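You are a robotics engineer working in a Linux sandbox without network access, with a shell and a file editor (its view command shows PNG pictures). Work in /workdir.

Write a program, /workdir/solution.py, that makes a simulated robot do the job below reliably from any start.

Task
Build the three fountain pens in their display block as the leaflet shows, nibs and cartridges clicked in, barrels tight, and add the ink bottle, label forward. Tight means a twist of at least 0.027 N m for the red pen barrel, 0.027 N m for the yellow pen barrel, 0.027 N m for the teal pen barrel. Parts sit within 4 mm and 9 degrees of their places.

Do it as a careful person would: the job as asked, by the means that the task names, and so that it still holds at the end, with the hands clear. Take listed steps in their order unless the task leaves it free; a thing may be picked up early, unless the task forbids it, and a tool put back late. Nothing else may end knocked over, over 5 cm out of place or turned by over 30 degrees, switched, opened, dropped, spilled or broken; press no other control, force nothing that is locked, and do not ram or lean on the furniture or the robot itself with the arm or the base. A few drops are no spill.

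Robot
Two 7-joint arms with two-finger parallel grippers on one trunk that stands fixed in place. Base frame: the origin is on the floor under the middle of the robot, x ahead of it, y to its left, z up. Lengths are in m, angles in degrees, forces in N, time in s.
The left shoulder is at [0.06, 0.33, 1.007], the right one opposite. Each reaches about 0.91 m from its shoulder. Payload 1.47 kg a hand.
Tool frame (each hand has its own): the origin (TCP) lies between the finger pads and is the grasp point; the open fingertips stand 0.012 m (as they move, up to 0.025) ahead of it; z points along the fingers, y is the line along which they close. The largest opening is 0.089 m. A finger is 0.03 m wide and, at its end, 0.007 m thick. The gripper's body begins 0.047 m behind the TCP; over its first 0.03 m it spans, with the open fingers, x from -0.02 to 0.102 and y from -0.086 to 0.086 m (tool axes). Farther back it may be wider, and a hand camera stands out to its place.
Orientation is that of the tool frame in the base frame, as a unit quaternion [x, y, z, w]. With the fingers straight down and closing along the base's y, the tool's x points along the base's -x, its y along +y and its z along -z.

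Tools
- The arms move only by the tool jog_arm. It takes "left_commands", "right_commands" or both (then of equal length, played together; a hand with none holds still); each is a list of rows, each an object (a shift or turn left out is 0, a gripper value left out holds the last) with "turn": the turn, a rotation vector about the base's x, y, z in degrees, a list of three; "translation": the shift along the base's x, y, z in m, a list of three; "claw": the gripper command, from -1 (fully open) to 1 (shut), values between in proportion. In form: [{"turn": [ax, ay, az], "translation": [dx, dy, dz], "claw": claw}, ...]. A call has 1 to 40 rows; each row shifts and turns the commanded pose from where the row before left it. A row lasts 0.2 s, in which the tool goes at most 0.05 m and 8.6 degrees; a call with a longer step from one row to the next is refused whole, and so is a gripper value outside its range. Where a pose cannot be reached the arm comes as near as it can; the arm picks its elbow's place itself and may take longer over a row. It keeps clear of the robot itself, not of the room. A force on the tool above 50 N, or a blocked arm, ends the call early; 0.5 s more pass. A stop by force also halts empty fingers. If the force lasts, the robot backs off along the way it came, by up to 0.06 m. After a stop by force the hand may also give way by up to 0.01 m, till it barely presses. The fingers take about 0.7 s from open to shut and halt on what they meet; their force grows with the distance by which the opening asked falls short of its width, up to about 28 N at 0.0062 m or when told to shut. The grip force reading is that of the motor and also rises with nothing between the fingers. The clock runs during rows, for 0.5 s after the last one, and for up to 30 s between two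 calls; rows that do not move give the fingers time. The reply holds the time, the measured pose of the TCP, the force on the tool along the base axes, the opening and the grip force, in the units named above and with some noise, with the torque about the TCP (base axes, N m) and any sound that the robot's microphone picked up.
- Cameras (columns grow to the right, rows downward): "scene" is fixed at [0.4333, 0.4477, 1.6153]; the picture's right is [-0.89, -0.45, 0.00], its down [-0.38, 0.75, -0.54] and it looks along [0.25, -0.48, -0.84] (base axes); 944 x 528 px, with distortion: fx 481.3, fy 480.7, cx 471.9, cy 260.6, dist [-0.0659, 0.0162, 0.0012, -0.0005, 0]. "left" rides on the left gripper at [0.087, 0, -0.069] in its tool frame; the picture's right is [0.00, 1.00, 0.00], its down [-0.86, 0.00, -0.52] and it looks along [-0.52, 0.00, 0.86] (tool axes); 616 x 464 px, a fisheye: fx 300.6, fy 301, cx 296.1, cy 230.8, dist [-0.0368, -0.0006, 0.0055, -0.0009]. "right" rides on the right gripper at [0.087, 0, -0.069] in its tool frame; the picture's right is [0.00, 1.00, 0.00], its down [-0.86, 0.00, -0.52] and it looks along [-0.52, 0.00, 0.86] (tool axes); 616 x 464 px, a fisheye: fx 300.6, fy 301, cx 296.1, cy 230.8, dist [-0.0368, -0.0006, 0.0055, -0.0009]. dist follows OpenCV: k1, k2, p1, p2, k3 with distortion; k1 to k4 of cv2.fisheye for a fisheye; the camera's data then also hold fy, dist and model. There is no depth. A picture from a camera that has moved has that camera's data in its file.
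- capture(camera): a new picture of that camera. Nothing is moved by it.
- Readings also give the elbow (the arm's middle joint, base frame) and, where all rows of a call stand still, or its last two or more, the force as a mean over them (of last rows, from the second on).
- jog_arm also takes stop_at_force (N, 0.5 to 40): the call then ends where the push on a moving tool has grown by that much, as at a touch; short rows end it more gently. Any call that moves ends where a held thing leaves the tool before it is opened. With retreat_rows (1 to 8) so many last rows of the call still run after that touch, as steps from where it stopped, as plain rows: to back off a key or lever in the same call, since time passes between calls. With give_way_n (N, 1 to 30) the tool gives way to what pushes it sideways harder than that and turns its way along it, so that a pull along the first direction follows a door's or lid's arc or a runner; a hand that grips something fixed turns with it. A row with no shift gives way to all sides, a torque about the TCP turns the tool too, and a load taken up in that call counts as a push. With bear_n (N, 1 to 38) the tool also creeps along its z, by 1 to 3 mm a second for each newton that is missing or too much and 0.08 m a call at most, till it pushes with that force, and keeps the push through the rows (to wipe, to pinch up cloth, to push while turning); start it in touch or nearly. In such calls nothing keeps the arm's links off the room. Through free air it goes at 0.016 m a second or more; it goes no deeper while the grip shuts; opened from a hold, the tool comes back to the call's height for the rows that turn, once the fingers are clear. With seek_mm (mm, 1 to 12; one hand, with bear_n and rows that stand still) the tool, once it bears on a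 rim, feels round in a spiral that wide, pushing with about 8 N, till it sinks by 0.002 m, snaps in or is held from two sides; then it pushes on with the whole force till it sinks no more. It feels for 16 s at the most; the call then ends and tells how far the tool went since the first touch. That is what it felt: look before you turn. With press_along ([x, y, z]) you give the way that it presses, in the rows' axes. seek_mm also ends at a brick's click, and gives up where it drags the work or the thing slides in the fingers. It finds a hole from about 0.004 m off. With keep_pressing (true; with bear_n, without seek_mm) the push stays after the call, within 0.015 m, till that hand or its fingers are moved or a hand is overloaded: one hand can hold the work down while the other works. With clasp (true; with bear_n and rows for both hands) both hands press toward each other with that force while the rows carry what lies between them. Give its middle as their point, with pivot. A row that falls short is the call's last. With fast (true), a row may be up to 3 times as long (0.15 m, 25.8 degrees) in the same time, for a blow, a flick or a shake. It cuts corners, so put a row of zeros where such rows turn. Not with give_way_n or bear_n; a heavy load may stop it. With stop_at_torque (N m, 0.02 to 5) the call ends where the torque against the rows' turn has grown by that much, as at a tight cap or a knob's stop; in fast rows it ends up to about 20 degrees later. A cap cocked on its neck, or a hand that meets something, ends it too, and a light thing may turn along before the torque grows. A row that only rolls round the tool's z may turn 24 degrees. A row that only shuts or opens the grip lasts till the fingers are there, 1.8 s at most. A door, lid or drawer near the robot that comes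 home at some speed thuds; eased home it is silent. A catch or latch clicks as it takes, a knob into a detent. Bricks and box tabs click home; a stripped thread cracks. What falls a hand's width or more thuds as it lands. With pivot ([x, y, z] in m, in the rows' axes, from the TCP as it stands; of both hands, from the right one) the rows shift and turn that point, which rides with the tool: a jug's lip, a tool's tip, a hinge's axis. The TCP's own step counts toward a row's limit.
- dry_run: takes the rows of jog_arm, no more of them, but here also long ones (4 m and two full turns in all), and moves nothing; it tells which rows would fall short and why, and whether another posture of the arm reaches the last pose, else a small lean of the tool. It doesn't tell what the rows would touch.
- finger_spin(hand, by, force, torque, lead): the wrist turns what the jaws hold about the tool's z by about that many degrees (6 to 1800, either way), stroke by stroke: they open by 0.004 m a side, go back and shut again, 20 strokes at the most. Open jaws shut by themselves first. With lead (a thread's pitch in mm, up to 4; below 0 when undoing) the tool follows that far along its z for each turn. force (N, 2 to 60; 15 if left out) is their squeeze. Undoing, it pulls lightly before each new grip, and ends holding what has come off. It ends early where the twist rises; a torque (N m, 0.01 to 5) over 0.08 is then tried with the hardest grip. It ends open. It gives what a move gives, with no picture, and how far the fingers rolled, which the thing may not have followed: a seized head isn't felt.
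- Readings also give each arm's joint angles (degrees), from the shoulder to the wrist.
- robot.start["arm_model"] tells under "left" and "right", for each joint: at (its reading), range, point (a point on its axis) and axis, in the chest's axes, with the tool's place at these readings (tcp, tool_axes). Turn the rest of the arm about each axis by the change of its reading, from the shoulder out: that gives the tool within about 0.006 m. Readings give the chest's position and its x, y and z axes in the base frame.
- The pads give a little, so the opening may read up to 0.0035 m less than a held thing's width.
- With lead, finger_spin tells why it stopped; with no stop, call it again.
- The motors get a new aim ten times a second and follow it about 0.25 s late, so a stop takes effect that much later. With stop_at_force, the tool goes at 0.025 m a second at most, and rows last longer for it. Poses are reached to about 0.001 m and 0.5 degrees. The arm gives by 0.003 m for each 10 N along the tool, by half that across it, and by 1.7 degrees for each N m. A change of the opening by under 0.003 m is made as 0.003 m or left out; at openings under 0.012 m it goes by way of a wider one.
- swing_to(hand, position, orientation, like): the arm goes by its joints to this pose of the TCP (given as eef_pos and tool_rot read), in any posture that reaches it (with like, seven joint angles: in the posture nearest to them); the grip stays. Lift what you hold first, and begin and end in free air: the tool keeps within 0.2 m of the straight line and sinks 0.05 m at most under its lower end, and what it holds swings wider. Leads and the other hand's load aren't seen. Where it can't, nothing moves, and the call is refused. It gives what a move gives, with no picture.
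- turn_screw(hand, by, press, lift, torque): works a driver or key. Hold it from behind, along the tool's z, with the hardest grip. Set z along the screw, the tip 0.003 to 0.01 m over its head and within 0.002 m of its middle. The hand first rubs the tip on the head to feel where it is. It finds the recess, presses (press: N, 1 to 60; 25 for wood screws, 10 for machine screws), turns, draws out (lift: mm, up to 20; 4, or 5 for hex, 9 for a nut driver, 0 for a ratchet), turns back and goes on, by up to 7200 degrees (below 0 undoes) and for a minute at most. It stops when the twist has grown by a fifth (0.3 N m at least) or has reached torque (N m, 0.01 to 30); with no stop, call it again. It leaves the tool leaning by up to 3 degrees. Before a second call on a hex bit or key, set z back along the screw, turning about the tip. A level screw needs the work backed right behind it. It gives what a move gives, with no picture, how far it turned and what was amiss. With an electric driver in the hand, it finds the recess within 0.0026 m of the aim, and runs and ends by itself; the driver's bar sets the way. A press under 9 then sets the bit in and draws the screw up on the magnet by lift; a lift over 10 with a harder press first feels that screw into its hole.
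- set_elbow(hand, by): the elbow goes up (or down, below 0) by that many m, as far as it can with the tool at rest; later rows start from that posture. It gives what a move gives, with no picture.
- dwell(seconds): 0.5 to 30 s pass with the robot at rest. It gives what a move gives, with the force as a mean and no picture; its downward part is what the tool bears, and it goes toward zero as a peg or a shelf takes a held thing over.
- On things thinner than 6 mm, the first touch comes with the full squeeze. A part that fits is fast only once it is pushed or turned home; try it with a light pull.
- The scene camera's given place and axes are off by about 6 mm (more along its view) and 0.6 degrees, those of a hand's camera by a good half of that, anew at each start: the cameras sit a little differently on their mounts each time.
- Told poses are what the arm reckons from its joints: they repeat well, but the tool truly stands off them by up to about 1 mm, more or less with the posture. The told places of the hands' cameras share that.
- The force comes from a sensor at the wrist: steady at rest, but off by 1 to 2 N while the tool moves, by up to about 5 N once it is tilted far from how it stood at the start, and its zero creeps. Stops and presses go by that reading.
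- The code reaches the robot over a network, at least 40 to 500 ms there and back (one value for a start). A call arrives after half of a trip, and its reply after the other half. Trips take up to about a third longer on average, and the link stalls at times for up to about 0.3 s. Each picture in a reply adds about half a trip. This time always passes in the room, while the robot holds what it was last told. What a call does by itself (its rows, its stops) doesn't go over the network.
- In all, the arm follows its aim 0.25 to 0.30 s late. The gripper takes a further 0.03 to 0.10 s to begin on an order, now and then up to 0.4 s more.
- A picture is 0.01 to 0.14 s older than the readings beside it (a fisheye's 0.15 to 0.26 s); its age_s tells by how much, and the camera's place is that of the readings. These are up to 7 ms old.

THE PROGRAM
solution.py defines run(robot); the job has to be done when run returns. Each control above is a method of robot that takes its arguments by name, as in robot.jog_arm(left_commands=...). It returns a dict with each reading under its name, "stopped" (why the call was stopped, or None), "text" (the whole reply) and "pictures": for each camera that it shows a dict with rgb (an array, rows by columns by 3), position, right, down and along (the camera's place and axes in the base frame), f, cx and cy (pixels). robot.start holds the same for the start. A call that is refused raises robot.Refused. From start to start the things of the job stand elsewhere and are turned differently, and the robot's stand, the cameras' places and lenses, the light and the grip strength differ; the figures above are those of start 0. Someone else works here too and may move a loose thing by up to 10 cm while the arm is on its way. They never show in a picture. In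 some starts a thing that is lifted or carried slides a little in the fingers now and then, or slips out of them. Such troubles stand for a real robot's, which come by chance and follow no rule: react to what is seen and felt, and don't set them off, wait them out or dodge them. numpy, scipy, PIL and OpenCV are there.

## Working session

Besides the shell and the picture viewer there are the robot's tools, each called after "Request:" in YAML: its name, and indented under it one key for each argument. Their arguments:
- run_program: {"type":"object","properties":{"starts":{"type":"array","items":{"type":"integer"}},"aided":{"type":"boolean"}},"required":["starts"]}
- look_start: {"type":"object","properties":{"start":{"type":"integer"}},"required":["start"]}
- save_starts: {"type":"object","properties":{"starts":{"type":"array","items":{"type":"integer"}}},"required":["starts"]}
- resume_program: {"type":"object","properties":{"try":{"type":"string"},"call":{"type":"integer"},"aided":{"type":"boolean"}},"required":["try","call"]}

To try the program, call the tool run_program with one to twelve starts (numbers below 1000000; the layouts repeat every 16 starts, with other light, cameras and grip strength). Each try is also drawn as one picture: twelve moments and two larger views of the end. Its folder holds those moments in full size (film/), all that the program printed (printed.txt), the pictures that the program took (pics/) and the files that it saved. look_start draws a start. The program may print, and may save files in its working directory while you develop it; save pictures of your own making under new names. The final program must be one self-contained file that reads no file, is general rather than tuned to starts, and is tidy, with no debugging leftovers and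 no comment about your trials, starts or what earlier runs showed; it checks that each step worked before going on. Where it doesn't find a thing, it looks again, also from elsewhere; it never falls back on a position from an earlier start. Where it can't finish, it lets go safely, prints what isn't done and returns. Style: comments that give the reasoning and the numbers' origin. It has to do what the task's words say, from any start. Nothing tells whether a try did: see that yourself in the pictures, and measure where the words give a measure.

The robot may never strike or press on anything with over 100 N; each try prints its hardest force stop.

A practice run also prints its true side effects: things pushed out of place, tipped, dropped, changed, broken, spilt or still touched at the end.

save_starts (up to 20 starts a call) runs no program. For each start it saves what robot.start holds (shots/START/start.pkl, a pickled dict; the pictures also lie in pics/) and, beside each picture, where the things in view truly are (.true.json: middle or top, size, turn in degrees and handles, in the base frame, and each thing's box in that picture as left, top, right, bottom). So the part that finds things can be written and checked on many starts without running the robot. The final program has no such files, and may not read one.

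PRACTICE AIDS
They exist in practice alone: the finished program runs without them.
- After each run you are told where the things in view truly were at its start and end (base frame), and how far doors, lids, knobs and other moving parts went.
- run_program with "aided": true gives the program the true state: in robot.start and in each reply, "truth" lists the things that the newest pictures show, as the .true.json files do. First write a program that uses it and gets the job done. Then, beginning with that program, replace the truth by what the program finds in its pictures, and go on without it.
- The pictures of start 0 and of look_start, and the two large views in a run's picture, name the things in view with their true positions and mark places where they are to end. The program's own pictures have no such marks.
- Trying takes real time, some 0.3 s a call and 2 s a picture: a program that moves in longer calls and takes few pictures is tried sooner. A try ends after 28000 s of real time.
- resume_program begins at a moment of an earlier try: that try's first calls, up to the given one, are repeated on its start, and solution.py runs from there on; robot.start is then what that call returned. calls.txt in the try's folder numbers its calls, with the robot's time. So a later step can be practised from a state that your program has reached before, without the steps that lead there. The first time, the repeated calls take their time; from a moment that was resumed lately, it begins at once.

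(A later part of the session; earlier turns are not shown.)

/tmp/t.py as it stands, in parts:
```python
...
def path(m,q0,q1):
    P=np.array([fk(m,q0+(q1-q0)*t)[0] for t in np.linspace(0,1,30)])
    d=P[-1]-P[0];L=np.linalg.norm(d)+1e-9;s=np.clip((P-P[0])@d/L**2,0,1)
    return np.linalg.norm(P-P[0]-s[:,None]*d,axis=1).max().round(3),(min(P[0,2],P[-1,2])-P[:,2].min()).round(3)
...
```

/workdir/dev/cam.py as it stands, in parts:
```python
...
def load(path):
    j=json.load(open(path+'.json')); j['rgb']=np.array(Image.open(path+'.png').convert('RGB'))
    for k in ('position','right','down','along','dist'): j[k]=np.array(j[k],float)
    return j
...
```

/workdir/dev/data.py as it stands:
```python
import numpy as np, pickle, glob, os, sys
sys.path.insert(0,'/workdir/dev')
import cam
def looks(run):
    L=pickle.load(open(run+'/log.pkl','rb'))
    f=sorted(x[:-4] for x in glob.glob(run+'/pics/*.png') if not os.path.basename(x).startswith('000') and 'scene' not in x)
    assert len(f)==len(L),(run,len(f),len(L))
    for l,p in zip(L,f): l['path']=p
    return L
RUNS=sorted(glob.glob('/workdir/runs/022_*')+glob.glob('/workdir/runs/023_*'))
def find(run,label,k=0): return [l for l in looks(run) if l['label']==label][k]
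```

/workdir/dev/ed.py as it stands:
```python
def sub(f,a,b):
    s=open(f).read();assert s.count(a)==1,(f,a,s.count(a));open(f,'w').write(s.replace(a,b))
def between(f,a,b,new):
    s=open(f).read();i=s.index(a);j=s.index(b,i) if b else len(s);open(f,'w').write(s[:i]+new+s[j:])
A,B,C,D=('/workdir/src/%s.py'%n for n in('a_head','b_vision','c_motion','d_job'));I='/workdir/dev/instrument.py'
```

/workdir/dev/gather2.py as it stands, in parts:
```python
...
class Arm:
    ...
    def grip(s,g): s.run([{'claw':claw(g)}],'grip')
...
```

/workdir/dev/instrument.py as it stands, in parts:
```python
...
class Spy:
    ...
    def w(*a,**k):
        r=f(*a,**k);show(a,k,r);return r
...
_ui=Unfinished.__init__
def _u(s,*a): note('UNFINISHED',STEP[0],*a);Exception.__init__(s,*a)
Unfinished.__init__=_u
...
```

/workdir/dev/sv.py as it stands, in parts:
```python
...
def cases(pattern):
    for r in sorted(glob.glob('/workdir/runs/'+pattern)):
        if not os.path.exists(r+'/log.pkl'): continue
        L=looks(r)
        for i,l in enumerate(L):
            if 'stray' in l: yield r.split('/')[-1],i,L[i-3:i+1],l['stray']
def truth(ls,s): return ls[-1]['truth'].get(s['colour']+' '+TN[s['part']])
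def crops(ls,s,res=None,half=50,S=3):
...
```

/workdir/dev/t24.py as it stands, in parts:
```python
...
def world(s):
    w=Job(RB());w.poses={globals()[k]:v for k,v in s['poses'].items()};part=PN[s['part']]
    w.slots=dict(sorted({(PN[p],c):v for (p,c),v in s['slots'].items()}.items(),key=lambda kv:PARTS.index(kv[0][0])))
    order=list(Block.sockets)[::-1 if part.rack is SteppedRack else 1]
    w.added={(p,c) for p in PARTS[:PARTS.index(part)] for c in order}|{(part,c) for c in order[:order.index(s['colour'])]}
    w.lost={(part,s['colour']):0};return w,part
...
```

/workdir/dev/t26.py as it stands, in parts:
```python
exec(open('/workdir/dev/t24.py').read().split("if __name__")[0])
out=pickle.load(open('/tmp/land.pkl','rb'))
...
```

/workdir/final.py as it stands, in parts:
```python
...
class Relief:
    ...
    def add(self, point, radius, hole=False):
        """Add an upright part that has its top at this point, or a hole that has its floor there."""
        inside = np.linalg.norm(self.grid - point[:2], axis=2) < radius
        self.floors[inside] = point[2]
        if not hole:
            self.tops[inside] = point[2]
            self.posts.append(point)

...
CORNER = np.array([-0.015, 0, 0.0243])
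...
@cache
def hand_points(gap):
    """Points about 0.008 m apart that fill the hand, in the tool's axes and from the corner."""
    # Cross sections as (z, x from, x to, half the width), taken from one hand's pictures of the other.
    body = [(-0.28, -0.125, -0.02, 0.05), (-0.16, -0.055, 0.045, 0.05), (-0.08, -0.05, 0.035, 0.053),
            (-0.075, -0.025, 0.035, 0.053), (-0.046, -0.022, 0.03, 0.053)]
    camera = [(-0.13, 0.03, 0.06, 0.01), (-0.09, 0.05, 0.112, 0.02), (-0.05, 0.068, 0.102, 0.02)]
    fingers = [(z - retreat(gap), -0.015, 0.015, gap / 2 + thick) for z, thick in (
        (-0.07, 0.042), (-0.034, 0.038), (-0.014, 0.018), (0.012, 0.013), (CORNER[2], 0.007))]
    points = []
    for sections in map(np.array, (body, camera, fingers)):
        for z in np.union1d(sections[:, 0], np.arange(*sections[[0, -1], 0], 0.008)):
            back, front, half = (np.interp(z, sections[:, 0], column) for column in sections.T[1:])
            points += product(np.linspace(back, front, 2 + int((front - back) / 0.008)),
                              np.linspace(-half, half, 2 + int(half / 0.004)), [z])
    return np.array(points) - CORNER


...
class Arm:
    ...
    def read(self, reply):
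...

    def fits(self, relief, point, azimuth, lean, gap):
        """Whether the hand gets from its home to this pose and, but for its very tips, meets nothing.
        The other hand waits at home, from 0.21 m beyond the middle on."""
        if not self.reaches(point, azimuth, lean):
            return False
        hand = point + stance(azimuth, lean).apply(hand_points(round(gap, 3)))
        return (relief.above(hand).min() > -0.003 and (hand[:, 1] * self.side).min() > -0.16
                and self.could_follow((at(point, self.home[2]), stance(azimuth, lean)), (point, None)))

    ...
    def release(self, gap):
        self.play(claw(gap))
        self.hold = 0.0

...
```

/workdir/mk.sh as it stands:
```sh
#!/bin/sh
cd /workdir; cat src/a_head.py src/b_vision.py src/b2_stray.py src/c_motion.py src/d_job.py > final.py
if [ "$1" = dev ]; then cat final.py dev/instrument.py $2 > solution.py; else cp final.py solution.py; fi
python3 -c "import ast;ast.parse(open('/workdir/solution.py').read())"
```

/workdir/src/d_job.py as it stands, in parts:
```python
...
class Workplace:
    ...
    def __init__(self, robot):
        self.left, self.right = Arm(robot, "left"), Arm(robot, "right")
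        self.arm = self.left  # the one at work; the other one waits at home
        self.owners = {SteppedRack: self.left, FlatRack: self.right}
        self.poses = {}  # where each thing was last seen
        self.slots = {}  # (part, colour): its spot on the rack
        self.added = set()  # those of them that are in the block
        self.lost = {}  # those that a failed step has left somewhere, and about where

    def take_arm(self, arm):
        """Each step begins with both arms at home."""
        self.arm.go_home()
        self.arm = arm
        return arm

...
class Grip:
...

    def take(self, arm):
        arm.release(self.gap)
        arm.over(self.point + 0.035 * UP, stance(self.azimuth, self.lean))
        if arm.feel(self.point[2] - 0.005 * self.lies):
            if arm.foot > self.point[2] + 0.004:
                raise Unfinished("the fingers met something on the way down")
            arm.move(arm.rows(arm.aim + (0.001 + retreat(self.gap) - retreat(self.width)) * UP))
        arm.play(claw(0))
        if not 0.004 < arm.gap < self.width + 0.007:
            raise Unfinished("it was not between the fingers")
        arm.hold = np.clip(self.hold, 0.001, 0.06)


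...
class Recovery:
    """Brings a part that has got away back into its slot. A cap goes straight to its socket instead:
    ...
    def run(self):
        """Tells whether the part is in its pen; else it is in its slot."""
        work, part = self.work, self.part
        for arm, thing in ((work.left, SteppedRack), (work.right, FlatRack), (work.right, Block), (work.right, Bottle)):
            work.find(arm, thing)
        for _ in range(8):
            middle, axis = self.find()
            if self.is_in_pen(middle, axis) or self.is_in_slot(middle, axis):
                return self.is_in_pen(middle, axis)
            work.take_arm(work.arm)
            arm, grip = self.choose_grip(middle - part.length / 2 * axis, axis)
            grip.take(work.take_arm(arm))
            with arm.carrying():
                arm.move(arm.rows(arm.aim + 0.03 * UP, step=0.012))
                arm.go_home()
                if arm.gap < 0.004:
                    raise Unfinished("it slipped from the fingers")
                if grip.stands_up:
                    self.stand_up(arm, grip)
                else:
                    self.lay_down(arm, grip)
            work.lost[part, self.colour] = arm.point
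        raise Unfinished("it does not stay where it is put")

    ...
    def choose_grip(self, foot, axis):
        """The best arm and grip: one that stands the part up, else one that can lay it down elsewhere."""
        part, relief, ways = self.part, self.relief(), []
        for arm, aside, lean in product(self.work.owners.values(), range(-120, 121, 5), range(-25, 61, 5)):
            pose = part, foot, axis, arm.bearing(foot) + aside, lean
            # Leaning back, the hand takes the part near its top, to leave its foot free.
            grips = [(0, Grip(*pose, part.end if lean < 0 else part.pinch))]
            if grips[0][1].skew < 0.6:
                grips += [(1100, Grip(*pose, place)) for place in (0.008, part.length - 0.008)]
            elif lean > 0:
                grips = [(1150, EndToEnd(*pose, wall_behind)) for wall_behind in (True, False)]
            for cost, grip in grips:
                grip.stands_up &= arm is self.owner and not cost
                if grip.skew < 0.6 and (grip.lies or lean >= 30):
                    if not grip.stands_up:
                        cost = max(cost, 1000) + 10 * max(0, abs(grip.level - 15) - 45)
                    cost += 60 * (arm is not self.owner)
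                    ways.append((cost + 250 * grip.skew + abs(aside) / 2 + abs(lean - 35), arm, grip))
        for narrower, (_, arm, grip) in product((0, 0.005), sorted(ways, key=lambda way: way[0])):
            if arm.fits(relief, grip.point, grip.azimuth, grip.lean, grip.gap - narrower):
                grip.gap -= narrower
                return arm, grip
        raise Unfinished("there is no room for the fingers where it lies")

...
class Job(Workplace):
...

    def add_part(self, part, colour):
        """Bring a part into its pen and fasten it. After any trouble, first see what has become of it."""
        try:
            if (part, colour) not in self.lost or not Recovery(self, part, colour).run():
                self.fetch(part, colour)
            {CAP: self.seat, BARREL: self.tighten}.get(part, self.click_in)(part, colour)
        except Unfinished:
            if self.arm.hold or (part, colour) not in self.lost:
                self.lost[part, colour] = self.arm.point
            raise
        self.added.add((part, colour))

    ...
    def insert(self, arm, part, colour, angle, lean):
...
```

Request:
run_program:
  starts: [2,3,7,8,9,10,11,13]
  aided: true

```text
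start 2: the program ran to its end; ended at 1327 s after 810 calls; force stops 0; side effects: none; picture: runs/050_start2/film.png
truly, at the start (base frame, m): pen display block middle [0.689, -0.001, 0.756], turned -69.0 degrees; red pen cap middle [0.737, 0.28, 0.775], turned -98.0 degrees; yellow pen cap middle [0.729, 0.22, 0.775], turned -98.0 degrees; teal pen cap middle [0.745, 0.339, 0.775], turned -98.0 degrees; square ink bottle middle [0.581, -0.23, 0.77], turned -47.0 degrees; red nib unit middle [0.668, 0.229, 0.785], turned -98.0 degrees; red ink cartridge middle [0.704, -0.331, 0.769], turned -114.0 degrees; red pen barrel middle [0.784, -0.301, 0.785], turned -114.0 degrees; yellow nib unit middle [0.684, 0.348, 0.785], turned -98.0 degrees; yellow ink cartridge middle [0.729, -0.276, 0.769], turned -114.0 degrees; yellow pen barrel middle [0.759, -0.356, 0.785], turned -114.0 degrees; teal nib unit middle [0.676, 0.288, 0.785], turned -98.0 degrees; teal ink cartridge middle [0.753, -0.222, 0.769], turned -114.0 degrees; teal pen barrel middle [0.808, -0.246, 0.785], turned -114.0 degrees
truly, at the end (base frame, m): pen display block middle [0.689, -0.001, 0.756], turned -69.0 degrees; red pen cap middle [0.655, 0.082, 0.781], turned -68.0 degrees; yellow pen cap middle [0.676, 0.026, 0.781], turned -67.0 degrees; teal pen cap middle [0.698, -0.029, 0.781], turned -70.0 degrees; square ink bottle middle [0.581, -0.23, 0.77], turned -47.0 degrees; red nib unit middle [0.656, 0.083, 0.808], turned -69.0 degrees; red pen barrel middle [0.656, 0.083, 0.863], turned -82.0 degrees; yellow nib unit middle [0.678, 0.027, 0.808], turned -72.0 degrees; yellow ink cartridge middle [0.659, 0.042, 0.776], turned -173.0 degrees; yellow pen barrel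 middle [0.759, -0.356, 0.785], turned -114.0 degrees; teal nib unit middle [0.7, -0.029, 0.808], turned -70.0 degrees; teal ink cartridge middle [0.7, -0.029, 0.836], turned -99.0 degrees; teal pen barrel middle [0.666, -0.144, 0.748], turned -80.0 degrees; pen parts rack middle [0.708, 0.284, 0.765], turned -98.0 degrees; pen parts rack middle [0.756, -0.289, 0.75], turned -114.0 degrees
 Not done: yellow cartridge, yellow barrel, teal barrel

start 3: the program ran to its end; ended at 1664 s after 898 calls; force stops 0; side effects: none; picture: runs/050_start3/film.png
truly, at the start (base frame, m): pen display block middle [0.739, 0.003, 0.756], turned -63.0 degrees; red pen cap middle [0.726, 0.285, 0.775], turned -57.0 degrees; yellow pen cap middle [0.759, 0.235, 0.775], turned -57.0 degrees; teal pen cap middle [0.694, 0.335, 0.775], turned -57.0 degrees; square ink bottle middle [0.555, -0.118, 0.77], turned -89.0 degrees; red nib unit middle [0.707, 0.201, 0.785], turned -57.0 degrees; red ink cartridge middle [0.67, -0.33, 0.769], turned -120.0 degrees; red pen barrel middle [0.752, -0.308, 0.785], turned -120.0 degrees; yellow nib unit middle [0.642, 0.302, 0.785], turned -57.0 degrees; yellow ink cartridge middle [0.7, -0.278, 0.769], turned -120.0 degrees; yellow pen barrel middle [0.722, -0.36, 0.785], turned -120.0 degrees; teal nib unit middle [0.674, 0.252, 0.785], turned -57.0 degrees; teal ink cartridge middle [0.729, -0.226, 0.769], turned -120.0 degrees; teal pen barrel middle [0.781, -0.256, 0.785], turned -120.0 degrees; pack of birthday cards middle [0.566, -0.87, 0.95], turned -90.0 degrees; pack of birthday cards middle [0.7, -0.737, 1.197], turned 180.0 degrees
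truly, at the end (base frame, m): pen display block middle [0.739, 0.003, 0.756], turned -63.0 degrees; red pen cap middle [0.697, 0.082, 0.781], turned -60.0 degrees; yellow pen cap middle [0.725, 0.029, 0.781], turned -60.0 degrees; teal pen cap middle [0.751, -0.025, 0.781], turned -60.0 degrees; square ink bottle middle [0.555, -0.118, 0.77], turned -89.0 degrees; red nib unit middle [0.698, 0.083, 0.808], turned 14.0 degrees; red pen barrel middle [0.698, 0.083, 0.863], turned -89.0 degrees; yellow nib unit middle [0.726, 0.03, 0.808], turned -67.0 degrees; yellow pen barrel middle [0.726, 0.03, 0.863], turned -76.0 degrees; teal nib unit middle [0.752, -0.024, 0.808], turned -25.0 degrees; teal ink cartridge middle [0.752, -0.024, 0.836], turned -109.0 degrees; teal pen barrel middle [0.751, -0.025, 0.863], turned -112.0 degrees; pen parts rack middle [0.701, 0.268, 0.765], turned -57.0 degrees; pen parts rack middle [0.725, -0.293, 0.75], turned -120.0 degrees
 Not done: the last look did not confirm the work

start 7: the program ran to its end; ended at 1269 s after 752 calls; force stops 0; side effects: none; picture: runs/050_start7/film.png
truly, at the start (base frame, m): pen display block middle [0.777, -0.014, 0.756], turned -102.0 degrees; red pen cap middle [0.641, 0.163, 0.775], turned -90.0 degrees; yellow pen cap middle [0.641, 0.103, 0.775], turned -90.0 degrees; teal pen cap middle [0.641, 0.223, 0.775], turned -90.0 degrees; square ink bottle middle [0.6, -0.116, 0.77], turned -96.0 degrees; red nib unit middle [0.58, 0.103, 0.785], turned -90.0 degrees; red ink cartridge middle [0.716, -0.372, 0.769], turned -76.0 degrees; red pen barrel middle [0.76, -0.3, 0.785], turned -76.0 degrees; yellow nib unit middle [0.58, 0.223, 0.785], turned -90.0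 degrees; yellow ink cartridge middle [0.702, -0.314, 0.769], turned -76.0 degrees; yellow pen barrel middle [0.775, -0.358, 0.785], turned -76.0 degrees; teal nib unit middle [0.58, 0.163, 0.785], turned -90.0 degrees; teal ink cartridge middle [0.687, -0.256, 0.769], turned -76.0 degrees; teal pen barrel middle [0.745, -0.241, 0.785], turned -76.0 degrees
truly, at the end (base frame, m): pen display block middle [0.777, -0.014, 0.756], turned -102.0 degrees; red pen cap middle [0.795, 0.074, 0.781], turned -102.0 degrees; yellow pen cap middle [0.782, 0.016, 0.781], turned -101.0 degrees; teal pen cap middle [0.768, -0.043, 0.781], turned -102.0 degrees; square ink bottle middle [0.6, -0.116, 0.77], turned -96.0 degrees; red nib unit middle [0.797, 0.073, 0.808], turned -89.0 degrees; red pen barrel middle [0.797, 0.073, 0.863], turned -100.0 degrees; yellow nib unit middle [0.783, 0.015, 0.808], turned -103.0 degrees; yellow pen barrel middle [0.783, 0.015, 0.863], turned -51.0 degrees; teal nib unit middle [0.77, -0.044, 0.808], turned -102.0 degrees; teal ink cartridge middle [0.754, -0.03, 0.776], turned -6.0 degrees; teal pen barrel middle [0.744, -0.243, 0.785], turned -76.0 degrees; pen parts rack middle [0.612, 0.161, 0.765], turned -90.0 degrees; pen parts rack middle [0.73, -0.308, 0.75], turned -76.0 degrees
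 Not done: teal cartridge, teal barrel

start 8: the program ran to its end; ended at 975 s after 594 calls; force stops 0; side effects: none; picture: runs/050_start8/film.png
truly, at the start (base frame, m): pen display block middle [0.696, -0.015, 0.756], turned -66.0 degrees; red pen cap middle [0.691, 0.27, 0.775], turned -63.0 degrees; yellow pen cap middle [0.718, 0.216, 0.775], turned -63.0 degrees; teal pen cap middle [0.664, 0.323, 0.775], turned -63.0 degrees; square ink bottle middle [0.56, -0.081, 0.77], turned -45.0 degrees; red nib unit middle [0.663, 0.188, 0.785], turned -63.0 degrees; red ink cartridge middle [0.701, -0.354, 0.769], turned -113.0 degrees; red pen barrel middle [0.78, -0.322, 0.785], turned -113.0 degrees; yellow nib unit middle [0.609, 0.295, 0.785], turned -63.0 degrees; yellow ink cartridge middle [0.724, -0.298, 0.769], turned -113.0 degrees; yellow pen barrel middle [0.756, -0.377, 0.785], turned -113.0 degrees; teal nib unit middle [0.636, 0.242, 0.785], turned -63.0 degrees; teal ink cartridge middle [0.748, -0.243, 0.769], turned -113.0 degrees; teal pen barrel middle [0.803, -0.267, 0.785], turned -113.0 degrees
truly, at the end (base frame, m): pen display block middle [0.696, -0.015, 0.756], turned -66.0 degrees; red pen cap middle [0.657, 0.067, 0.781], turned -67.0 degrees; yellow pen cap middle [0.682, 0.012, 0.781], turned -66.0 degrees; teal pen cap middle [0.707, -0.043, 0.781], turned -66.0 degrees; square ink bottle middle [0.56, -0.081, 0.77], turned -45.0 degrees; red nib unit middle [0.659, 0.067, 0.808], turned -67.0 degrees; red ink cartridge middle [0.659, 0.067, 0.836], turned -77.0 degrees; red pen barrel middle [0.659, 0.067, 0.863], turned -80.0 degrees; yellow nib unit middle [0.683, 0.013, 0.808], turned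 -67.0 degrees; yellow ink cartridge middle [0.683, 0.013, 0.836], turned -67.0 degrees; yellow pen barrel middle [0.683, 0.013, 0.863], turned -80.0 degrees; teal nib unit middle [0.708, -0.042, 0.808], turned -78.0 degrees; teal ink cartridge middle [0.708, -0.042, 0.836], turned -137.0 degrees; teal pen barrel middle [0.708, -0.042, 0.863], turned -94.0 degrees; pen parts rack middle [0.665, 0.256, 0.765], turned -63.0 degrees; pen parts rack middle [0.752, -0.312, 0.75], turned -113.0 degrees
 Not done: the last look did not confirm the work

start 9: the program ran to its end; ended at 1139 s after 613 calls; force stops 0; side effects: none; picture: runs/050_start9/film.png
truly, at the start (base frame, m): pen display block middle [0.723, 0.003, 0.756], turned -78.0 degrees; red pen cap middle [0.71, 0.292, 0.775], turned -104.0 degrees; yellow pen cap middle [0.695, 0.233, 0.775], turned -104.0 degrees; teal pen cap middle [0.724, 0.35, 0.775], turned -104.0 degrees; square ink bottle middle [0.562, -0.156, 0.77], turned -38.0 degrees; red nib unit middle [0.635, 0.248, 0.785], turned -104.0 degrees; red ink cartridge middle [0.675, -0.321, 0.769], turned -88.0 degrees; red pen barrel middle [0.733, -0.258, 0.785], turned -88.0 degrees; yellow nib unit middle [0.664, 0.365, 0.785], turned -104.0 degrees; yellow ink cartridge middle [0.673, -0.261, 0.769], turned -88.0 degrees; yellow pen barrel middle [0.735, -0.318, 0.785], turned -88.0 degrees; teal nib unit middle [0.65, 0.306, 0.785], turned -104.0 degrees; teal ink cartridge middle [0.671, -0.201, 0.769], turned -88.0 degrees; teal pen barrel middle [0.731, -0.198, 0.785], turned -88.0 degrees; pen parts rack middle [0.703, -0.26, 0.75], turned -88.0 degrees; pack of birthday cards middle [0.7, -0.736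, 0.95], turned -180.0 degrees
truly, at the end (base frame, m): pen display block middle [0.723, 0.003, 0.756], turned -78.0 degrees; red pen cap middle [0.702, 0.091, 0.781], turned -77.0 degrees; yellow pen cap middle [0.715, 0.033, 0.781], turned -76.0 degrees; teal pen cap middle [0.728, -0.026, 0.781], turned -78.0 degrees; square ink bottle middle [0.562, -0.156, 0.77], turned -38.0 degrees; red nib unit middle [0.703, 0.091, 0.808], turned -78.0 degrees; red ink cartridge middle [0.703, 0.091, 0.836], turned -56.0 degrees; red pen barrel middle [0.703, 0.091, 0.863], turned 102.0 degrees; yellow nib unit middle [0.716, 0.033, 0.808], turned -77.0 degrees; yellow ink cartridge middle [0.716, 0.033, 0.836], turned 10.0 degrees; yellow pen barrel middle [0.716, 0.033, 0.863], turned -60.0 degrees; teal nib unit middle [0.729, -0.026, 0.808], turned -78.0 degrees; teal ink cartridge middle [0.729, -0.026, 0.836], turned -76.0 degrees; teal pen barrel middle [0.729, -0.026, 0.863], turned -75.0 degrees; pen parts rack middle [0.682, 0.299, 0.765], turned -104.0 degrees; pen parts rack middle [0.703, -0.26, 0.75], turned -88.0 degrees
 Not done: the last look did not confirm the work

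start 10: the program ran to its end; ended at 1760 s after 916 calls; force stops 0; side effects: none; picture: runs/050_start10/film.png
truly, at the start (base frame, m): pen display block middle [0.696, -0.012, 0.756], turned -97.0 degrees; red pen cap middle [0.646, 0.237, 0.775], turned -87.0 degrees; yellow pen cap middle [0.649, 0.177, 0.775], turned -87.0 degrees; teal pen cap middle [0.642, 0.296, 0.775], turned -87.0 degrees; square ink bottle middle [0.55, -0.202, 0.77], turned -77.0 degrees; red nib unit middle [0.588, 0.173, 0.785], turned -87.0 degrees; red ink cartridge middle [0.706, -0.311, 0.769], turned -105.0 degrees; red pen barrel middle [0.779, -0.269, 0.785], turned -105.0 degrees; yellow nib unit middle [0.58, 0.293, 0.785], turned -87.0 degrees; yellow ink cartridge middle [0.721, -0.254, 0.769], turned -105.0 degrees; yellow pen barrel middle [0.764, -0.327, 0.785], turned -105.0 degrees; teal nib unit middle [0.584, 0.233, 0.785], turned -87.0 degrees; teal ink cartridge middle [0.737, -0.196, 0.769], turned -105.0 degrees; teal pen barrel middle [0.795, -0.211, 0.785], turned -105.0 degrees
truly, at the end (base frame, m): pen display block middle [0.696, -0.012, 0.756], turned -96.0 degrees; red pen cap middle [0.705, 0.077, 0.781], turned -97.0 degrees; yellow pen cap middle [0.698, 0.018, 0.781], turned -94.0 degrees; teal pen cap middle [0.692, -0.042, 0.781], turned -98.0 degrees; square ink bottle middle [0.55, -0.202, 0.77], turned -77.0 degrees; red nib unit middle [0.707, 0.077, 0.808], turned -99.0 degrees; red pen barrel middle [0.707, 0.077, 0.863], turned -162.0 degrees; yellow nib unit middle [0.699, 0.018, 0.808], turned -107.0 degrees; yellow pen barrel middle [0.699, 0.018, 0.863], turned -77.0 degrees; teal nib unit middle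 [0.693, -0.042, 0.808], turned -101.0 degrees; teal ink cartridge middle [0.693, -0.042, 0.836], turned -65.0 degrees; teal pen barrel middle [0.693, -0.042, 0.863], turned -35.0 degrees; pen parts rack middle [0.617, 0.235, 0.765], turned -87.0 degrees; pen parts rack middle [0.75, -0.261, 0.75], turned -105.0 degrees
 Not done: the last look did not confirm the work

start 11: the program ran to its end; ended at 2921 s after 1372 calls; force stops 0; side effects: none; picture: runs/050_start11/film.png
truly, at the start (base frame, m): pen display block middle [0.749, -0.017, 0.756], turned -93.0 degrees; red pen cap middle [0.742, 0.247, 0.775], turned -74.0 degrees; yellow pen cap middle [0.759, 0.189, 0.775], turned -74.0 degrees; teal pen cap middle [0.725, 0.304, 0.775], turned -74.0 degrees; square ink bottle middle [0.572, -0.232, 0.77], turned -86.0 degrees; red nib unit middle [0.7, 0.172, 0.785], turned -74.0 degrees; red ink cartridge middle [0.675, -0.335, 0.769], turned -96.0 degrees; red pen barrel middle [0.741, -0.282, 0.785], turned -96.0 degrees; yellow nib unit middle [0.666, 0.287, 0.785], turned -74.0 degrees; yellow ink cartridge middle [0.681, -0.275, 0.769], turned -96.0 degrees; yellow pen barrel middle [0.734, -0.342, 0.785], turned -96.0 degrees; teal nib unit middle [0.683, 0.229, 0.785], turned -74.0 degrees; teal ink cartridge middle [0.688, -0.216, 0.769], turned -96.0 degrees; teal pen barrel middle [0.747, -0.222, 0.785], turned -96.0 degrees
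truly, at the end (base frame, m): pen display block middle [0.749, -0.017, 0.756], turned -93.0 degrees; red pen cap middle [0.751, 0.073, 0.781], turned -93.0 degrees; yellow pen cap middle [0.749, 0.013, 0.781], turned -92.0 degrees; teal pen cap middle [0.745, -0.047, 0.781], turned -92.0 degrees; square ink bottle middle [0.572, -0.232, 0.77], turned -86.0 degrees; red nib unit middle [0.753, 0.073, 0.808], turned -92.0 degrees; red pen barrel middle [0.753, 0.073, 0.863], turned -80.0 degrees; yellow nib unit middle [0.75, 0.013, 0.808], turned -90.0 degrees; yellow ink cartridge middle [0.75, 0.013, 0.836], turned -78.0 degrees; yellow pen barrel middle [0.75, 0.013, 0.863], turned -69.0 degrees; teal nib unit middle [0.747, -0.047, 0.808], turned -98.0 degrees; teal ink cartridge middle [0.747, -0.047, 0.836], turned -83.0 degrees; teal pen barrel middle [0.747, -0.047, 0.863], turned -85.0 degrees; pen parts rack middle [0.714, 0.238, 0.765], turned -74.0 degrees; pen parts rack middle [0.704, -0.281, 0.75], turned -99.0 degrees
 Not done: the last look did not confirm the work

start 13: the program ran to its end; ended at 3015 s after 1644 calls; force stops 0; side effects: wj pen yellow barrel on the floor; picture: runs/050_start13/film.png
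truly, at the start (base frame, m): pen display block middle [0.711, -0.015, 0.756], turned -85.0 degrees; red pen cap middle [0.709, 0.289, 0.775], turned -61.0 degrees; yellow pen cap middle [0.738, 0.237, 0.775], turned -61.0 degrees; teal pen cap middle [0.68, 0.341, 0.775], turned -61.0 degrees; square ink bottle middle [0.586, -0.099, 0.77], turned -78.0 degrees; red nib unit middle [0.684, 0.206, 0.785], turned -61.0 degrees; red ink cartridge middle [0.701, -0.328, 0.769], turned -80.0 degrees; red pen barrel middle [0.75, -0.259, 0.785], turned -80.0 degrees; yellow nib unit middle [0.626, 0.311, 0.785], turned -61.0 degrees; yellow ink cartridge middle [0.69, -0.269, 0.769], turned -80.0 degrees; yellow pen barrel middle [0.76, -0.318, 0.785], turned -80.0 degrees; teal nib unit middle [0.655, 0.259, 0.785], turned -61.0 degrees; teal ink cartridge middle [0.68, -0.21, 0.769], turned -80.0 degrees; teal pen barrel middle [0.739, -0.2, 0.785], turned -80.0 degrees; pen parts rack middle [0.684, 0.275, 0.765], turned -61.0 degrees
truly, at the end (base frame, m): pen display block middle [0.711, -0.015, 0.756], turned -85.0 degrees; red pen cap middle [0.701, 0.075, 0.781], turned -87.0 degrees; yellow pen cap middle [0.706, 0.015, 0.781], turned -85.0 degrees; teal pen cap middle [0.712, -0.045, 0.781], turned -84.0 degrees; square ink bottle middle [0.586, -0.099, 0.77], turned -78.0 degrees; red nib unit middle [0.702, 0.075, 0.808], turned 28.0 degrees; red pen barrel middle [0.702, 0.075, 0.863], turned -53.0 degrees; yellow nib unit middle [0.708, 0.015, 0.808], turned 173.0 degrees; yellow ink cartridge middle [0.708, 0.015, 0.836], turned -57.0 degrees; yellow pen barrel middle [-0.065, -0.885, 0.008], turned -42.0 degrees; teal nib unit middle [0.713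, -0.045, 0.808], turned -85.0 degrees; teal ink cartridge middle [0.713, -0.045, 0.836], turned -81.0 degrees; teal pen barrel middle [0.713, -0.045, 0.863], turned -67.0 degrees; pen parts rack middle [0.684, 0.275, 0.765], turned -61.0 degrees; pen parts rack middle [0.72, -0.264, 0.75], turned -80.0 degrees
 Not done: yellow barrel
```

```bash
cd /workdir; for d in runs/050_*; do echo "## $d drops $(grep -c 'NOTE DROP' $d/log.txt)"; grep -h '^NOTE' $d/log.txt | grep -v "saw . cap\|last look" | cut -c6-130 | sed 's/ add_part//; s/UNFINISHED/!!/' | grep -v "^  saw\|held thing left\|slipped from\|RECOVERED\|^  Grip\|^  EndTo" | uniq -c | sed 's/^ *1 //; s/^ *//' | awk '/^DROP/{d=$0;next}{if(d)print d;d="";print}'; done
```

```text
## runs/050_start10 drops 7
## runs/050_start11 drops 5
DROP red cartridge peck [0.755 0.072 0.865]
!! red cartridge it does not go in
## runs/050_start13 drops 4
DROP red nib hover [0.702 0.076 0.852]
!! red nib it was not between the fingers
!! red nib the fingers met something on the way down
DROP yellow barrel carry [ 0.629 -0.028  0.963]
7 !! yellow barrel it is not to be seen
FAILED yellow barrel
## runs/050_start2 drops 3
DROP yellow cartridge hover [0.679 0.027 0.865]
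7 !! yellow cartridge there is no room for the fingers where it lies
FAILED yellow cartridge
DROP teal barrel carry [ 0.646 -0.093  0.963]
7 !! teal barrel the fingers met something on the way down
FAILED teal barrel
## runs/050_start3 drops 5
## runs/050_start7 drops 6
DROP teal cartridge hover [ 0.77  -0.044  0.865]
7 !! teal cartridge there is no room for the fingers where it lies
FAILED teal cartridge
## runs/050_start8 drops 3
REFUSED swing_to it found no way there; nothing moved
## runs/050_start9 drops 2
```

```bash
cd /workdir; sed -n '/NOTE DROP teal barrel/,$p' runs/050_start2/log.txt | grep "NOTE\|take" | grep -v take_arm | cut -c1-200 | head -24; python3 - <<'E'
exec(open('/workdir/dev/sv.py').read())
from PIL import Image
rows=[];seen=set()
for r,i,ls,s in list(cases('050_start2'))+list(cases('050_start7')):
    t=truth(ls,s)
    key=(r,s['part'],s['colour'])
    if t and t['tilt']>45 and key in {('050_start2','cartridge','yellow'),('050_start2','barrel','teal'),('050_start7','cartridge','teal')} and key not in seen:
        seen.add(key);rows.append(crops(ls,s,half=90,S=2));print(key,t)
Image.fromarray(np.vstack(rows)).save('/tmp/a.png')
E
```

```text
NOTE DROP teal barrel carry [ 0.646 -0.093  0.963]
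NOTE UNFINISHED teal barrel add_part the held thing left the tool
NOTE   saw t barrel 0.71 [ 0.666 -0.144  0.748] az 9 tilt 88 err [ 0.  0. -0.] T -80.0 90
NOTE   saw t barrel 0.73 [ 0.666 -0.144  0.748] az 9 tilt 88 err [0. 0. 0.] T -80.0 90
NOTE   Grip r aside -5 lean 35 skew 0.05 lev 33
add_part/_rrun/take/release/_play2 r 989.5 p [ 0.5553 -0.2998  0.9954] foot 0.9954 e [0.3 0.2 0.4] F [-0.4, -0.2, 0.7] M [0.05, -0.06, 0.03] g 0.03 0.1 q [  8  -9  -4 124  -3  45   6]  
add_part/_rrun/take/_play2 r 993.1 p [ 0.6747 -0.1421  0.7764] foot 0.7764 e [ 0.7  0.3 -0.1] F [-0.3, -0.4, 0.7] M [0.03, -0.03, 0.07] g 0.03 0.0 q [ 22  33  -8 118 -15  -6  20]  
add_part/_rrun/take/feel/_play2 r 995.1 p [ 0.6744 -0.1422  0.7566] foot 0.7566 e [ 0.2  0.1 20.1] F [-0.8, -0.9, 1.1] M [0.05, -0.04, 0.09] g 0.03 0.0 q [ 23  36  -9 117 -15  -8  21] STOP 
NOTE UNFINISHED teal barrel add_part the fingers met something on the way down
NOTE   saw t barrel 0.73 [ 0.666 -0.144  0.749] az 9 tilt 88 err [0. 0. 1.] T -80.0 90
NOTE   Grip r aside -5 lean 35 skew 0.05 lev 33
add_part/_rrun/take/release/_play2 r 1041.3 p [ 0.5548 -0.3001  0.9948] foot 0.9948 e [-0.1 -0.1 -0.2] F [-0.5, -0.2, 0.5] M [0.04, -0.09, 0.02] g 0.0288 0.0 q [  3 -10   1 125  -2  45   5]  
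add_part/_rrun/take/_play2 r 1044.7 p [ 0.674  -0.1422  0.7775] foot 0.7775 e [-0.2  0.   0.8] F [-0.5, 0.1, 0.6] M [-0.02, -0.07, 0.01] g 0.0288 0.0 q [ 22  33  -7 117 -21  -5  25]  
add_part/_rrun/take/feel/_play2 r 1046.8 p [ 0.6742 -0.1428  0.7565] foot 0.7565 e [ 0.1 -0.6 19.8] F [-0.7, -0.7, 1.2] M [0.03, -0.06, 0.06] g 0.0288 0.0 q [ 23  36  -9 117 -20  -8  25] STOP 
NOTE UNFINISHED teal barrel add_part the fingers met something on the way down
NOTE   saw t barrel 0.73 [ 0.666 -0.144  0.748] az 9 tilt 88 err [0. 0. 0.] T -80.0 90
NOTE   Grip r aside -5 lean 35 skew 0.05 lev 33
add_part/_rrun/take/release/_play2 r 1094.6 p [ 0.5545 -0.3004  0.9948] foot 0.9948 e [-0.4 -0.3 -0.1] F [-0.4, -0.3, 0.6] M [0.05, -0.07, 0.03] g 0.0288 0.0 q [ -1 -10   4 125  -1  45   4]  
add_part/_rrun/take/_play2 r 1098.1 p [ 0.6745 -0.1421  0.7761] foot 0.7761 e [ 0.2  0.1 -0.2] F [-0.2, -0.1, 0.8] M [-0.01, -0.01, 0.03] g 0.0288 0.0 q [ 21  33  -8 117 -25  -5  29]  
add_part/_rrun/take/feel/_play2 r 1100.0 p [ 0.6742 -0.1423  0.757 ] foot 0.7570 e [-0.2 -0.1 20.7] F [-0.5, -0.6, 1.1] M [0.01, -0.03, 0.06] g 0.0288 0.1 q [ 23  36  -9 116 -25  -7  30] STOP 
NOTE UNFINISHED teal barrel add_part the fingers met something on the way down
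NOTE   saw t barrel 0.73 [ 0.666 -0.144  0.748] az 9 tilt 88 err [0. 0. 0.] T -80.0 90
NOTE   Grip r aside -5 lean 35 skew 0.06 lev 33
add_part/_rrun/take/release/_play2 r 1147.3 p [ 0.5551 -0.3003  0.9945] foot 0.9945 e [ 0.2 -0.3 -0.6] F [-0.3, -0.3, 0.5] M [0.06, -0.06, 0.04] g 0.03 0.1 q [ -4 -10   8 125   0  45   3]  
('050_start2', 'cartridge', 'yellow') {'name': 'yellow ink cartridge', 'centre': [0.659, 0.042, 0.776], 'size': [0.007, 0.007, 0.048], 'yaw': -173.0, 'tilt': 90, 'foot_top_z': [0.771, 0.78]}
('050_start2', 'barrel', 'teal') {'name': 'teal pen barrel', 'centre': [0.666, -0.144, 0.748], 'size': [0.016, 0.016, 0.08], 'yaw': -80.0, 'tilt': 90, 'foot_top_z': [0.736, 0.759]}
('050_start7', 'cartridge', 'teal') {'name': 'teal ink cartridge', 'centre': [0.754, -0.03, 0.776], 'size': [0.007, 0.007, 0.048], 'yaw': -6.0, 'tilt': 90, 'foot_top_z': [0.771, 0.781]}
```

View /tmp/a.png

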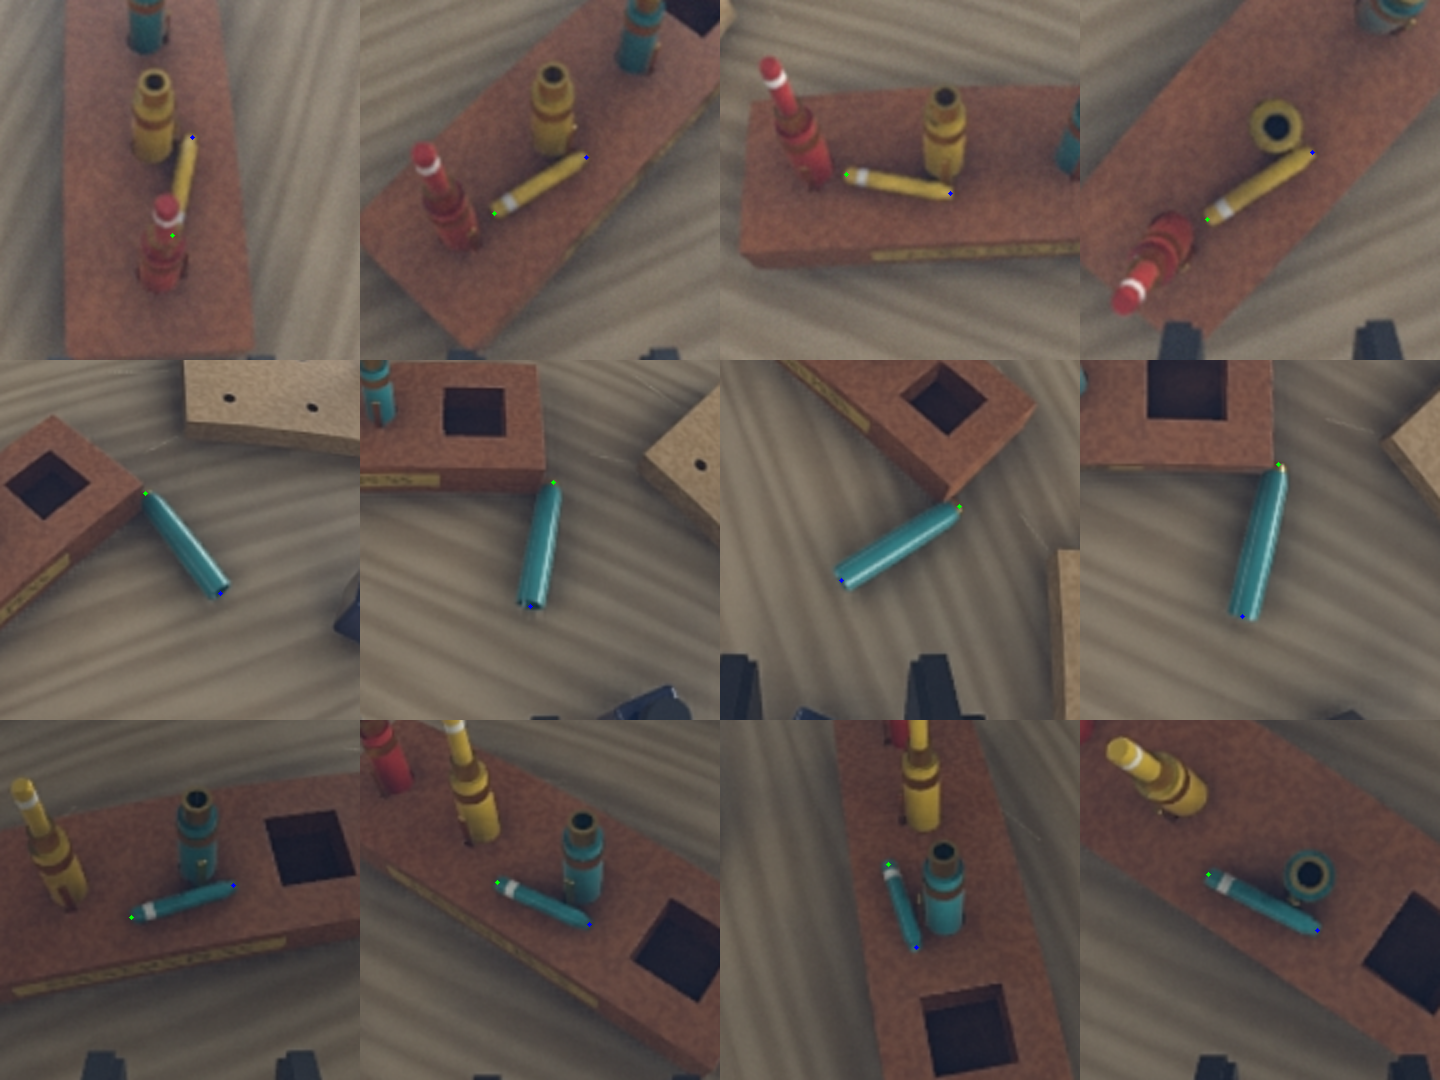

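```bash
cd /workdir; python3 - <<'E'
import sys;sys.path.insert(0,'dev')
from ed import *
sub(C,'''def hand_points(gap):
    """Points about 0.008 m apart that fill the hand, in the tool's axes and from the corner."""''',
'''def hand_points(gap, shut):
    """Points about 0.008 m apart that fill the hand as it closes from gap to shut, in the tool's axes
    and from the corner."""''')
sub(C,'''    return np.array(points) - CORNER
''','''    return np.array([(x, y, z) for x, y, z in points if abs(y) >= shut / 2 or z < -0.03]) - CORNER
''')
sub(C,"def fits(self, relief, point, azimuth, lean, gap):","def fits(self, relief, point, azimuth, lean, gap, shut=0):")
sub(C,"hand_points(round(gap, 3))","hand_points(round(gap, 3), shut)")
sub(D,"grip.lean, grip.gap - narrower):","grip.lean, grip.gap - narrower, grip.width):")
sub(D,'''about where

''','''about where
        self.failed_grips = []

''')
sub(D,'''            grip.take(work.take_arm(arm))
''','''            try:
                grip.take(work.take_arm(arm))
            except Unfinished:
                work.failed_grips.append(grip)
                raise
''')
sub(D,'''                    cost += 60 * (arm is not self.owner)
''','''                    cost += 60 * (arm is not self.owner) + 400 * sum(map(grip.is_like, self.work.failed_grips))
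''')
sub(D,'''    def take(self, arm):
        arm.release(self.gap)''','''    def is_like(self, other):
        return np.linalg.norm(self.point - other.point) < 0.01 and abs(self.azimuth - other.azimuth) < 25

    def take(self, arm):
        arm.release(self.gap)''')
E
cat dev/t24.py
```

```text
exec(open('/workdir/dev/sv.py').read())
import types,collections
R={(x['r'],x['i']):x for x in pickle.load(open('/tmp/res.pkl','rb'))}
class RB:
    start={f'{h}_{k}':v for h in('left','right') for k,v in dict(tool_rot=[0,1,0,0],eef_pos=np.zeros(3),contact_force=np.zeros(3),ft_torque=np.zeros(3),finger_gap=0.03,grasp_force=0,**{'joint angles':[0]*7}).items()}
    def dry_run(s,**k): return {'text':'ok'}
def world(s):
    w=Job(RB());w.poses={globals()[k]:v for k,v in s['poses'].items()};part=PN[s['part']]
    w.slots=dict(sorted({(PN[p],c):v for (p,c),v in s['slots'].items()}.items(),key=lambda kv:PARTS.index(kv[0][0])))
    order=list(Block.sockets)[::-1 if part.rack is SteppedRack else 1]
    w.added={(p,c) for p in PARTS[:PARTS.index(part)] for c in order}|{(part,c) for c in order[:order.index(s['colour'])]}
    w.lost={(part,s['colour']):0};return w,part
def local(pose,p): d=np.array(p[:2])-pose[:2];return d@heading(pose[2]-90)[:2],d@heading(pose[2])[:2]
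def one(c):
    r,i,ls,s=c;t=truth(ls,s);w,part=world(s);m=np.array(t['centre'])
    if m[2]<0.7: return r,i,s,'floor',None,m,None
    x=R[r,i];a=x['a'];rec=Recovery(w,part,s['colour'])
    u,v=local(w.poses[Block],m);where='open'
    for thing in (SteppedRack,FlatRack,Block):
        u,v=local(w.poses[thing],m);d=max(abs(u)-thing.size[0]/2,abs(v)-thing.size[1]/2)
        if d<0: where='on '+thing.__name__
        elif d<0.035 and where=='open': where='near '+thing.__name__+' %d'%(d*1000)
    if a[2]>0.95 and (rec.is_over(m,Block,socket_of(s['colour'])) or rec.is_over(m,part.rack,rec.slot)): return r,i,s,'home',True,m,a
    try: arm,g=rec.choose_grip(m-a*part.length/2,a);ok=type(g).__name__[0]
    except Unfinished: ok=False
    return r,i,s,where,ok,m,a
if __name__=='__main__':
    from multiprocessing import Pool
    out=Pool(2).map(one,list(cases('041*')),1);pickle.dump(out,open('/tmp/land.pkl','wb'))
    for p in PN: print(p,dict(collections.Counter((' '.join(o[3].split()[:2]),o[4]) for o in out if o[2]['part']==p)))
    for r,i,s,where,ok,m,a in out:
        if not ok:
            th=where.split()[1] if ' ' in where else 'Block';P=s['poses'][th]
            print(r[4:],i,s['colour'],s['part'],where,m,'uv',np.round(local(P,m),3),'rel az %d tilt %d'%((np.degrees(np.arctan2(a[1],a[0]))-P[2]+180)%360-180,np.degrees(np.arccos(a[2]))) if a is not None else '','from',np.round(local(s['poses']['Block'],s['lost']),2))
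```

```bash
cd /workdir; cat > dev/t32.py <<'E'
exec(open('/workdir/dev/t24.py').read().split('def one')[0].replace("R={(x['r'],x['i']):x for x in pickle.load(open('/tmp/res.pkl','rb'))}",''))
seen=set()
for r,i,ls,s in list(cases('050_start2'))+list(cases('050_start7'))+list(cases('047_start8')):
    t=truth(ls,s);key=(r,s['part'],s['colour'])
    if t and t['tilt']>45 and (key[1]!='nib' or t['centre'][2]>0.77) and key in {('050_start2','cartridge','yellow'),('050_start2','barrel','teal'),('050_start7','cartridge','teal'),('047_start8','nib','yellow')} and key not in seen:
        seen.add(key);w,part=world(s);rec=Recovery(w,part,s['colour']);f,a,_=s['result']
        for k in range(3):
            try: arm,g=rec.choose_grip(f,a);print(key,type(g).__name__,arm.hand,round(g.azimuth),g.lean,g.point,round(g.skew,2),round(g.gap,3));w.failed_grips.append(g)
            except Unfinished as e: print(key,e);break
E
python3 dev/t32.py
```

```text
('050_start2', 'cartridge', 'yellow') there is no room for the fingers where it lies
('050_start2', 'barrel', 'teal') Grip right 13 35 [ 0.674 -0.143  0.741] 0.06 0.03
('050_start2', 'barrel', 'teal') Grip right 8 -5 [ 0.655 -0.145  0.744] 0.03 0.028
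('050_start2', 'barrel', 'teal') Grip right 8 35 [ 0.635 -0.149  0.74 ] 0.03 0.028
('050_start7', 'cartridge', 'teal') EndToEnd right -3 35 [ 0.751 -0.03   0.77 ] 0.16 0.062
('050_start7', 'cartridge', 'teal') EndToEnd right -3 35 [ 0.751 -0.03   0.77 ] 0.16 0.062
('050_start7', 'cartridge', 'teal') EndToEnd right -3 35 [ 0.751 -0.03   0.77 ] 0.16 0.062
('047_start8', 'nib', 'yellow') Grip left -59 35 [ 0.697 -0.023  0.771] 0.57 0.053
('047_start8', 'nib', 'yellow') Grip left -59 35 [ 0.697 -0.023  0.771] 0.57 0.053
('047_start8', 'nib', 'yellow') Grip left -59 35 [ 0.697 -0.023  0.771] 0.57 0.053
```

```bash
cd /workdir; python3 - <<'E'
import glob,pickle,os,numpy as np
n=0
for r in sorted(glob.glob('runs/*')):
    if not os.path.exists(r+'/log.pkl'): continue
    try: L=pickle.load(open(r+'/log.pkl','rb'))
    except Exception: continue
    if not isinstance(L,list) or not L or not isinstance(L[0],dict): continue
    n+=1
    for name in ('pen display block','rackL','rackR','square ink bottle'):
        P=[(i,l['truth'][name]['centre'],l.get('step',''),l.get('label')) for i,l in enumerate(L) if name in l.get('truth',{})]
        for a,b in zip(P,P[1:]):
            d=np.linalg.norm(np.subtract(a[1],b[1])[:2])
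            if d>0.015 and abs(a[1][2]-b[1][2])<0.003: print(r,name,round(d,3),a[1],b[1],b[2],b[3])
    if not L[0].get('truth'):
        for th in ('Block','SteppedRack','FlatRack','Bottle'):
            P=[(l['pose'],l.get('step')) for l in L if l.get('thing')==th and l.get('ok')]
            for a,b in zip(P,P[1:]):
                d=np.linalg.norm((a[0]-b[0])[:2])
                if d>0.025: print(r,'(seen)',th,round(d,3),b[1])
print(n)
E
```

```text
runs/023_start10 square ink bottle 0.045 [0.55, -0.202, 0.77] [0.535, -0.244, 0.77]  pick square ink bottle
runs/023_start10 square ink bottle 0.017 [0.535, -0.244, 0.77] [0.53, -0.26, 0.771]  above square ink bottle
runs/023_start11 square ink bottle 0.051 [0.572, -0.232, 0.77] [0.541, -0.273, 0.771]  pick square ink bottle
runs/025_start37 square ink bottle 0.079 [0.575, -0.245, 0.77] [0.535, -0.313, 0.771] ink bottle add_bottle add_bottle/face_label/find
runs/032_start56 rackR 0.019 [0.752, -0.311, 0.75] [0.771, -0.314, 0.75] red cartridge add_part add_part/sight
runs/046_start0 square ink bottle 0.031 [0.578, -0.17, 0.77] [0.604, -0.153, 0.77] bottle add_bottle add_bottle/find
runs/046_start1 square ink bottle 0.08 [0.607, -0.105, 0.77] [0.687, -0.098, 0.77] bottle add_bottle add_bottle/find
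runs/046_start3 square ink bottle 0.049 [0.555, -0.118, 0.77] [0.604, -0.114, 0.77] bottle add_bottle add_bottle/find
runs/046_start6 square ink bottle 0.078 [0.57, -0.24, 0.77] [0.609, -0.173, 0.77] bottle add_bottle add_bottle/find
runs/046_start6 square ink bottle 0.059 [0.609, -0.173, 0.77] [0.59, -0.229, 0.77] bottle add_bottle add_bottle/find
runs/046_start7 square ink bottle 0.066 [0.6, -0.116, 0.77] [0.587, -0.051, 0.771] bottle add_bottle add_bottle/find
runs/046_start7 square ink bottle 0.041 [0.587, -0.051, 0.771] [0.627, -0.061, 0.77] bottle add_bottle add_bottle/find
runs/047_start13 rackR 0.019 [0.714, -0.262, 0.75] [0.695, -0.264, 0.75] red barrel add_part add_part/_rrun/find
runs/047_start2 rackR 0.067 [0.756, -0.29, 0.75] [0.689, -0.29, 0.75] red barrel add_part add_part/_rrun/find
114
```

```bash
cd /workdir; for r in 045 050; do echo $r $(cat runs/${r}_*/log.txt | grep -c "NOTE   saw . cap") $(ls -d runs/${r}_* | wc -l) $(cat runs/${r}_*/log.txt | grep -c "all the way down"); done; cat runs/045_*/log.txt runs/050_*/log.txt | grep "NOTE   saw . cap" | awk '{print $5}' | sort | tr '\n' ' '; ./mk.sh; awk 'length>110{print FILENAME": "FNR": "length}' src/*.py
```

```text
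045 21 10 42
050 22 8 0
0.56 0.56 0.57 0.58 0.59 0.61 0.61 0.61 0.62 0.62 0.62 0.62 0.63 0.66 0.66 0.66 0.67 0.67 0.67 0.67 0.67 0.68 0.68 0.69 0.69 0.69 0.70 0.70 0.70 0.70 0.70 0.70 0.70 0.70 0.71 0.71 0.71 0.71 0.71 0.72 0.72 0.73 0.73 src/b2_stray.py: 84: 131
src/b2_stray.py: 85: 122
src/b2_stray.py: 114: 117
src/b2_stray.py: 141: 115
src/b2_stray.py: 142: 122
src/b2_stray.py: 145: 116
src/b_vision.py: 51: 112
src/b_vision.py: 147: 111
src/b_vision.py: 151: 112
src/b_vision.py: 181: 113
src/b_vision.py: 183: 120
src/b_vision.py: 195: 117
src/d_job.py: 16: 121
src/d_job.py: 30: 112
src/d_job.py: 37: 114
src/d_job.py: 163: 115
src/d_job.py: 224: 120
src/d_job.py: 257: 118
src/d_job.py: 327: 111
src/d_job.py: 348: 117
src/d_job.py: 410: 114
src/d_job.py: 433: 119
src/d_job.py: 556: 121
```

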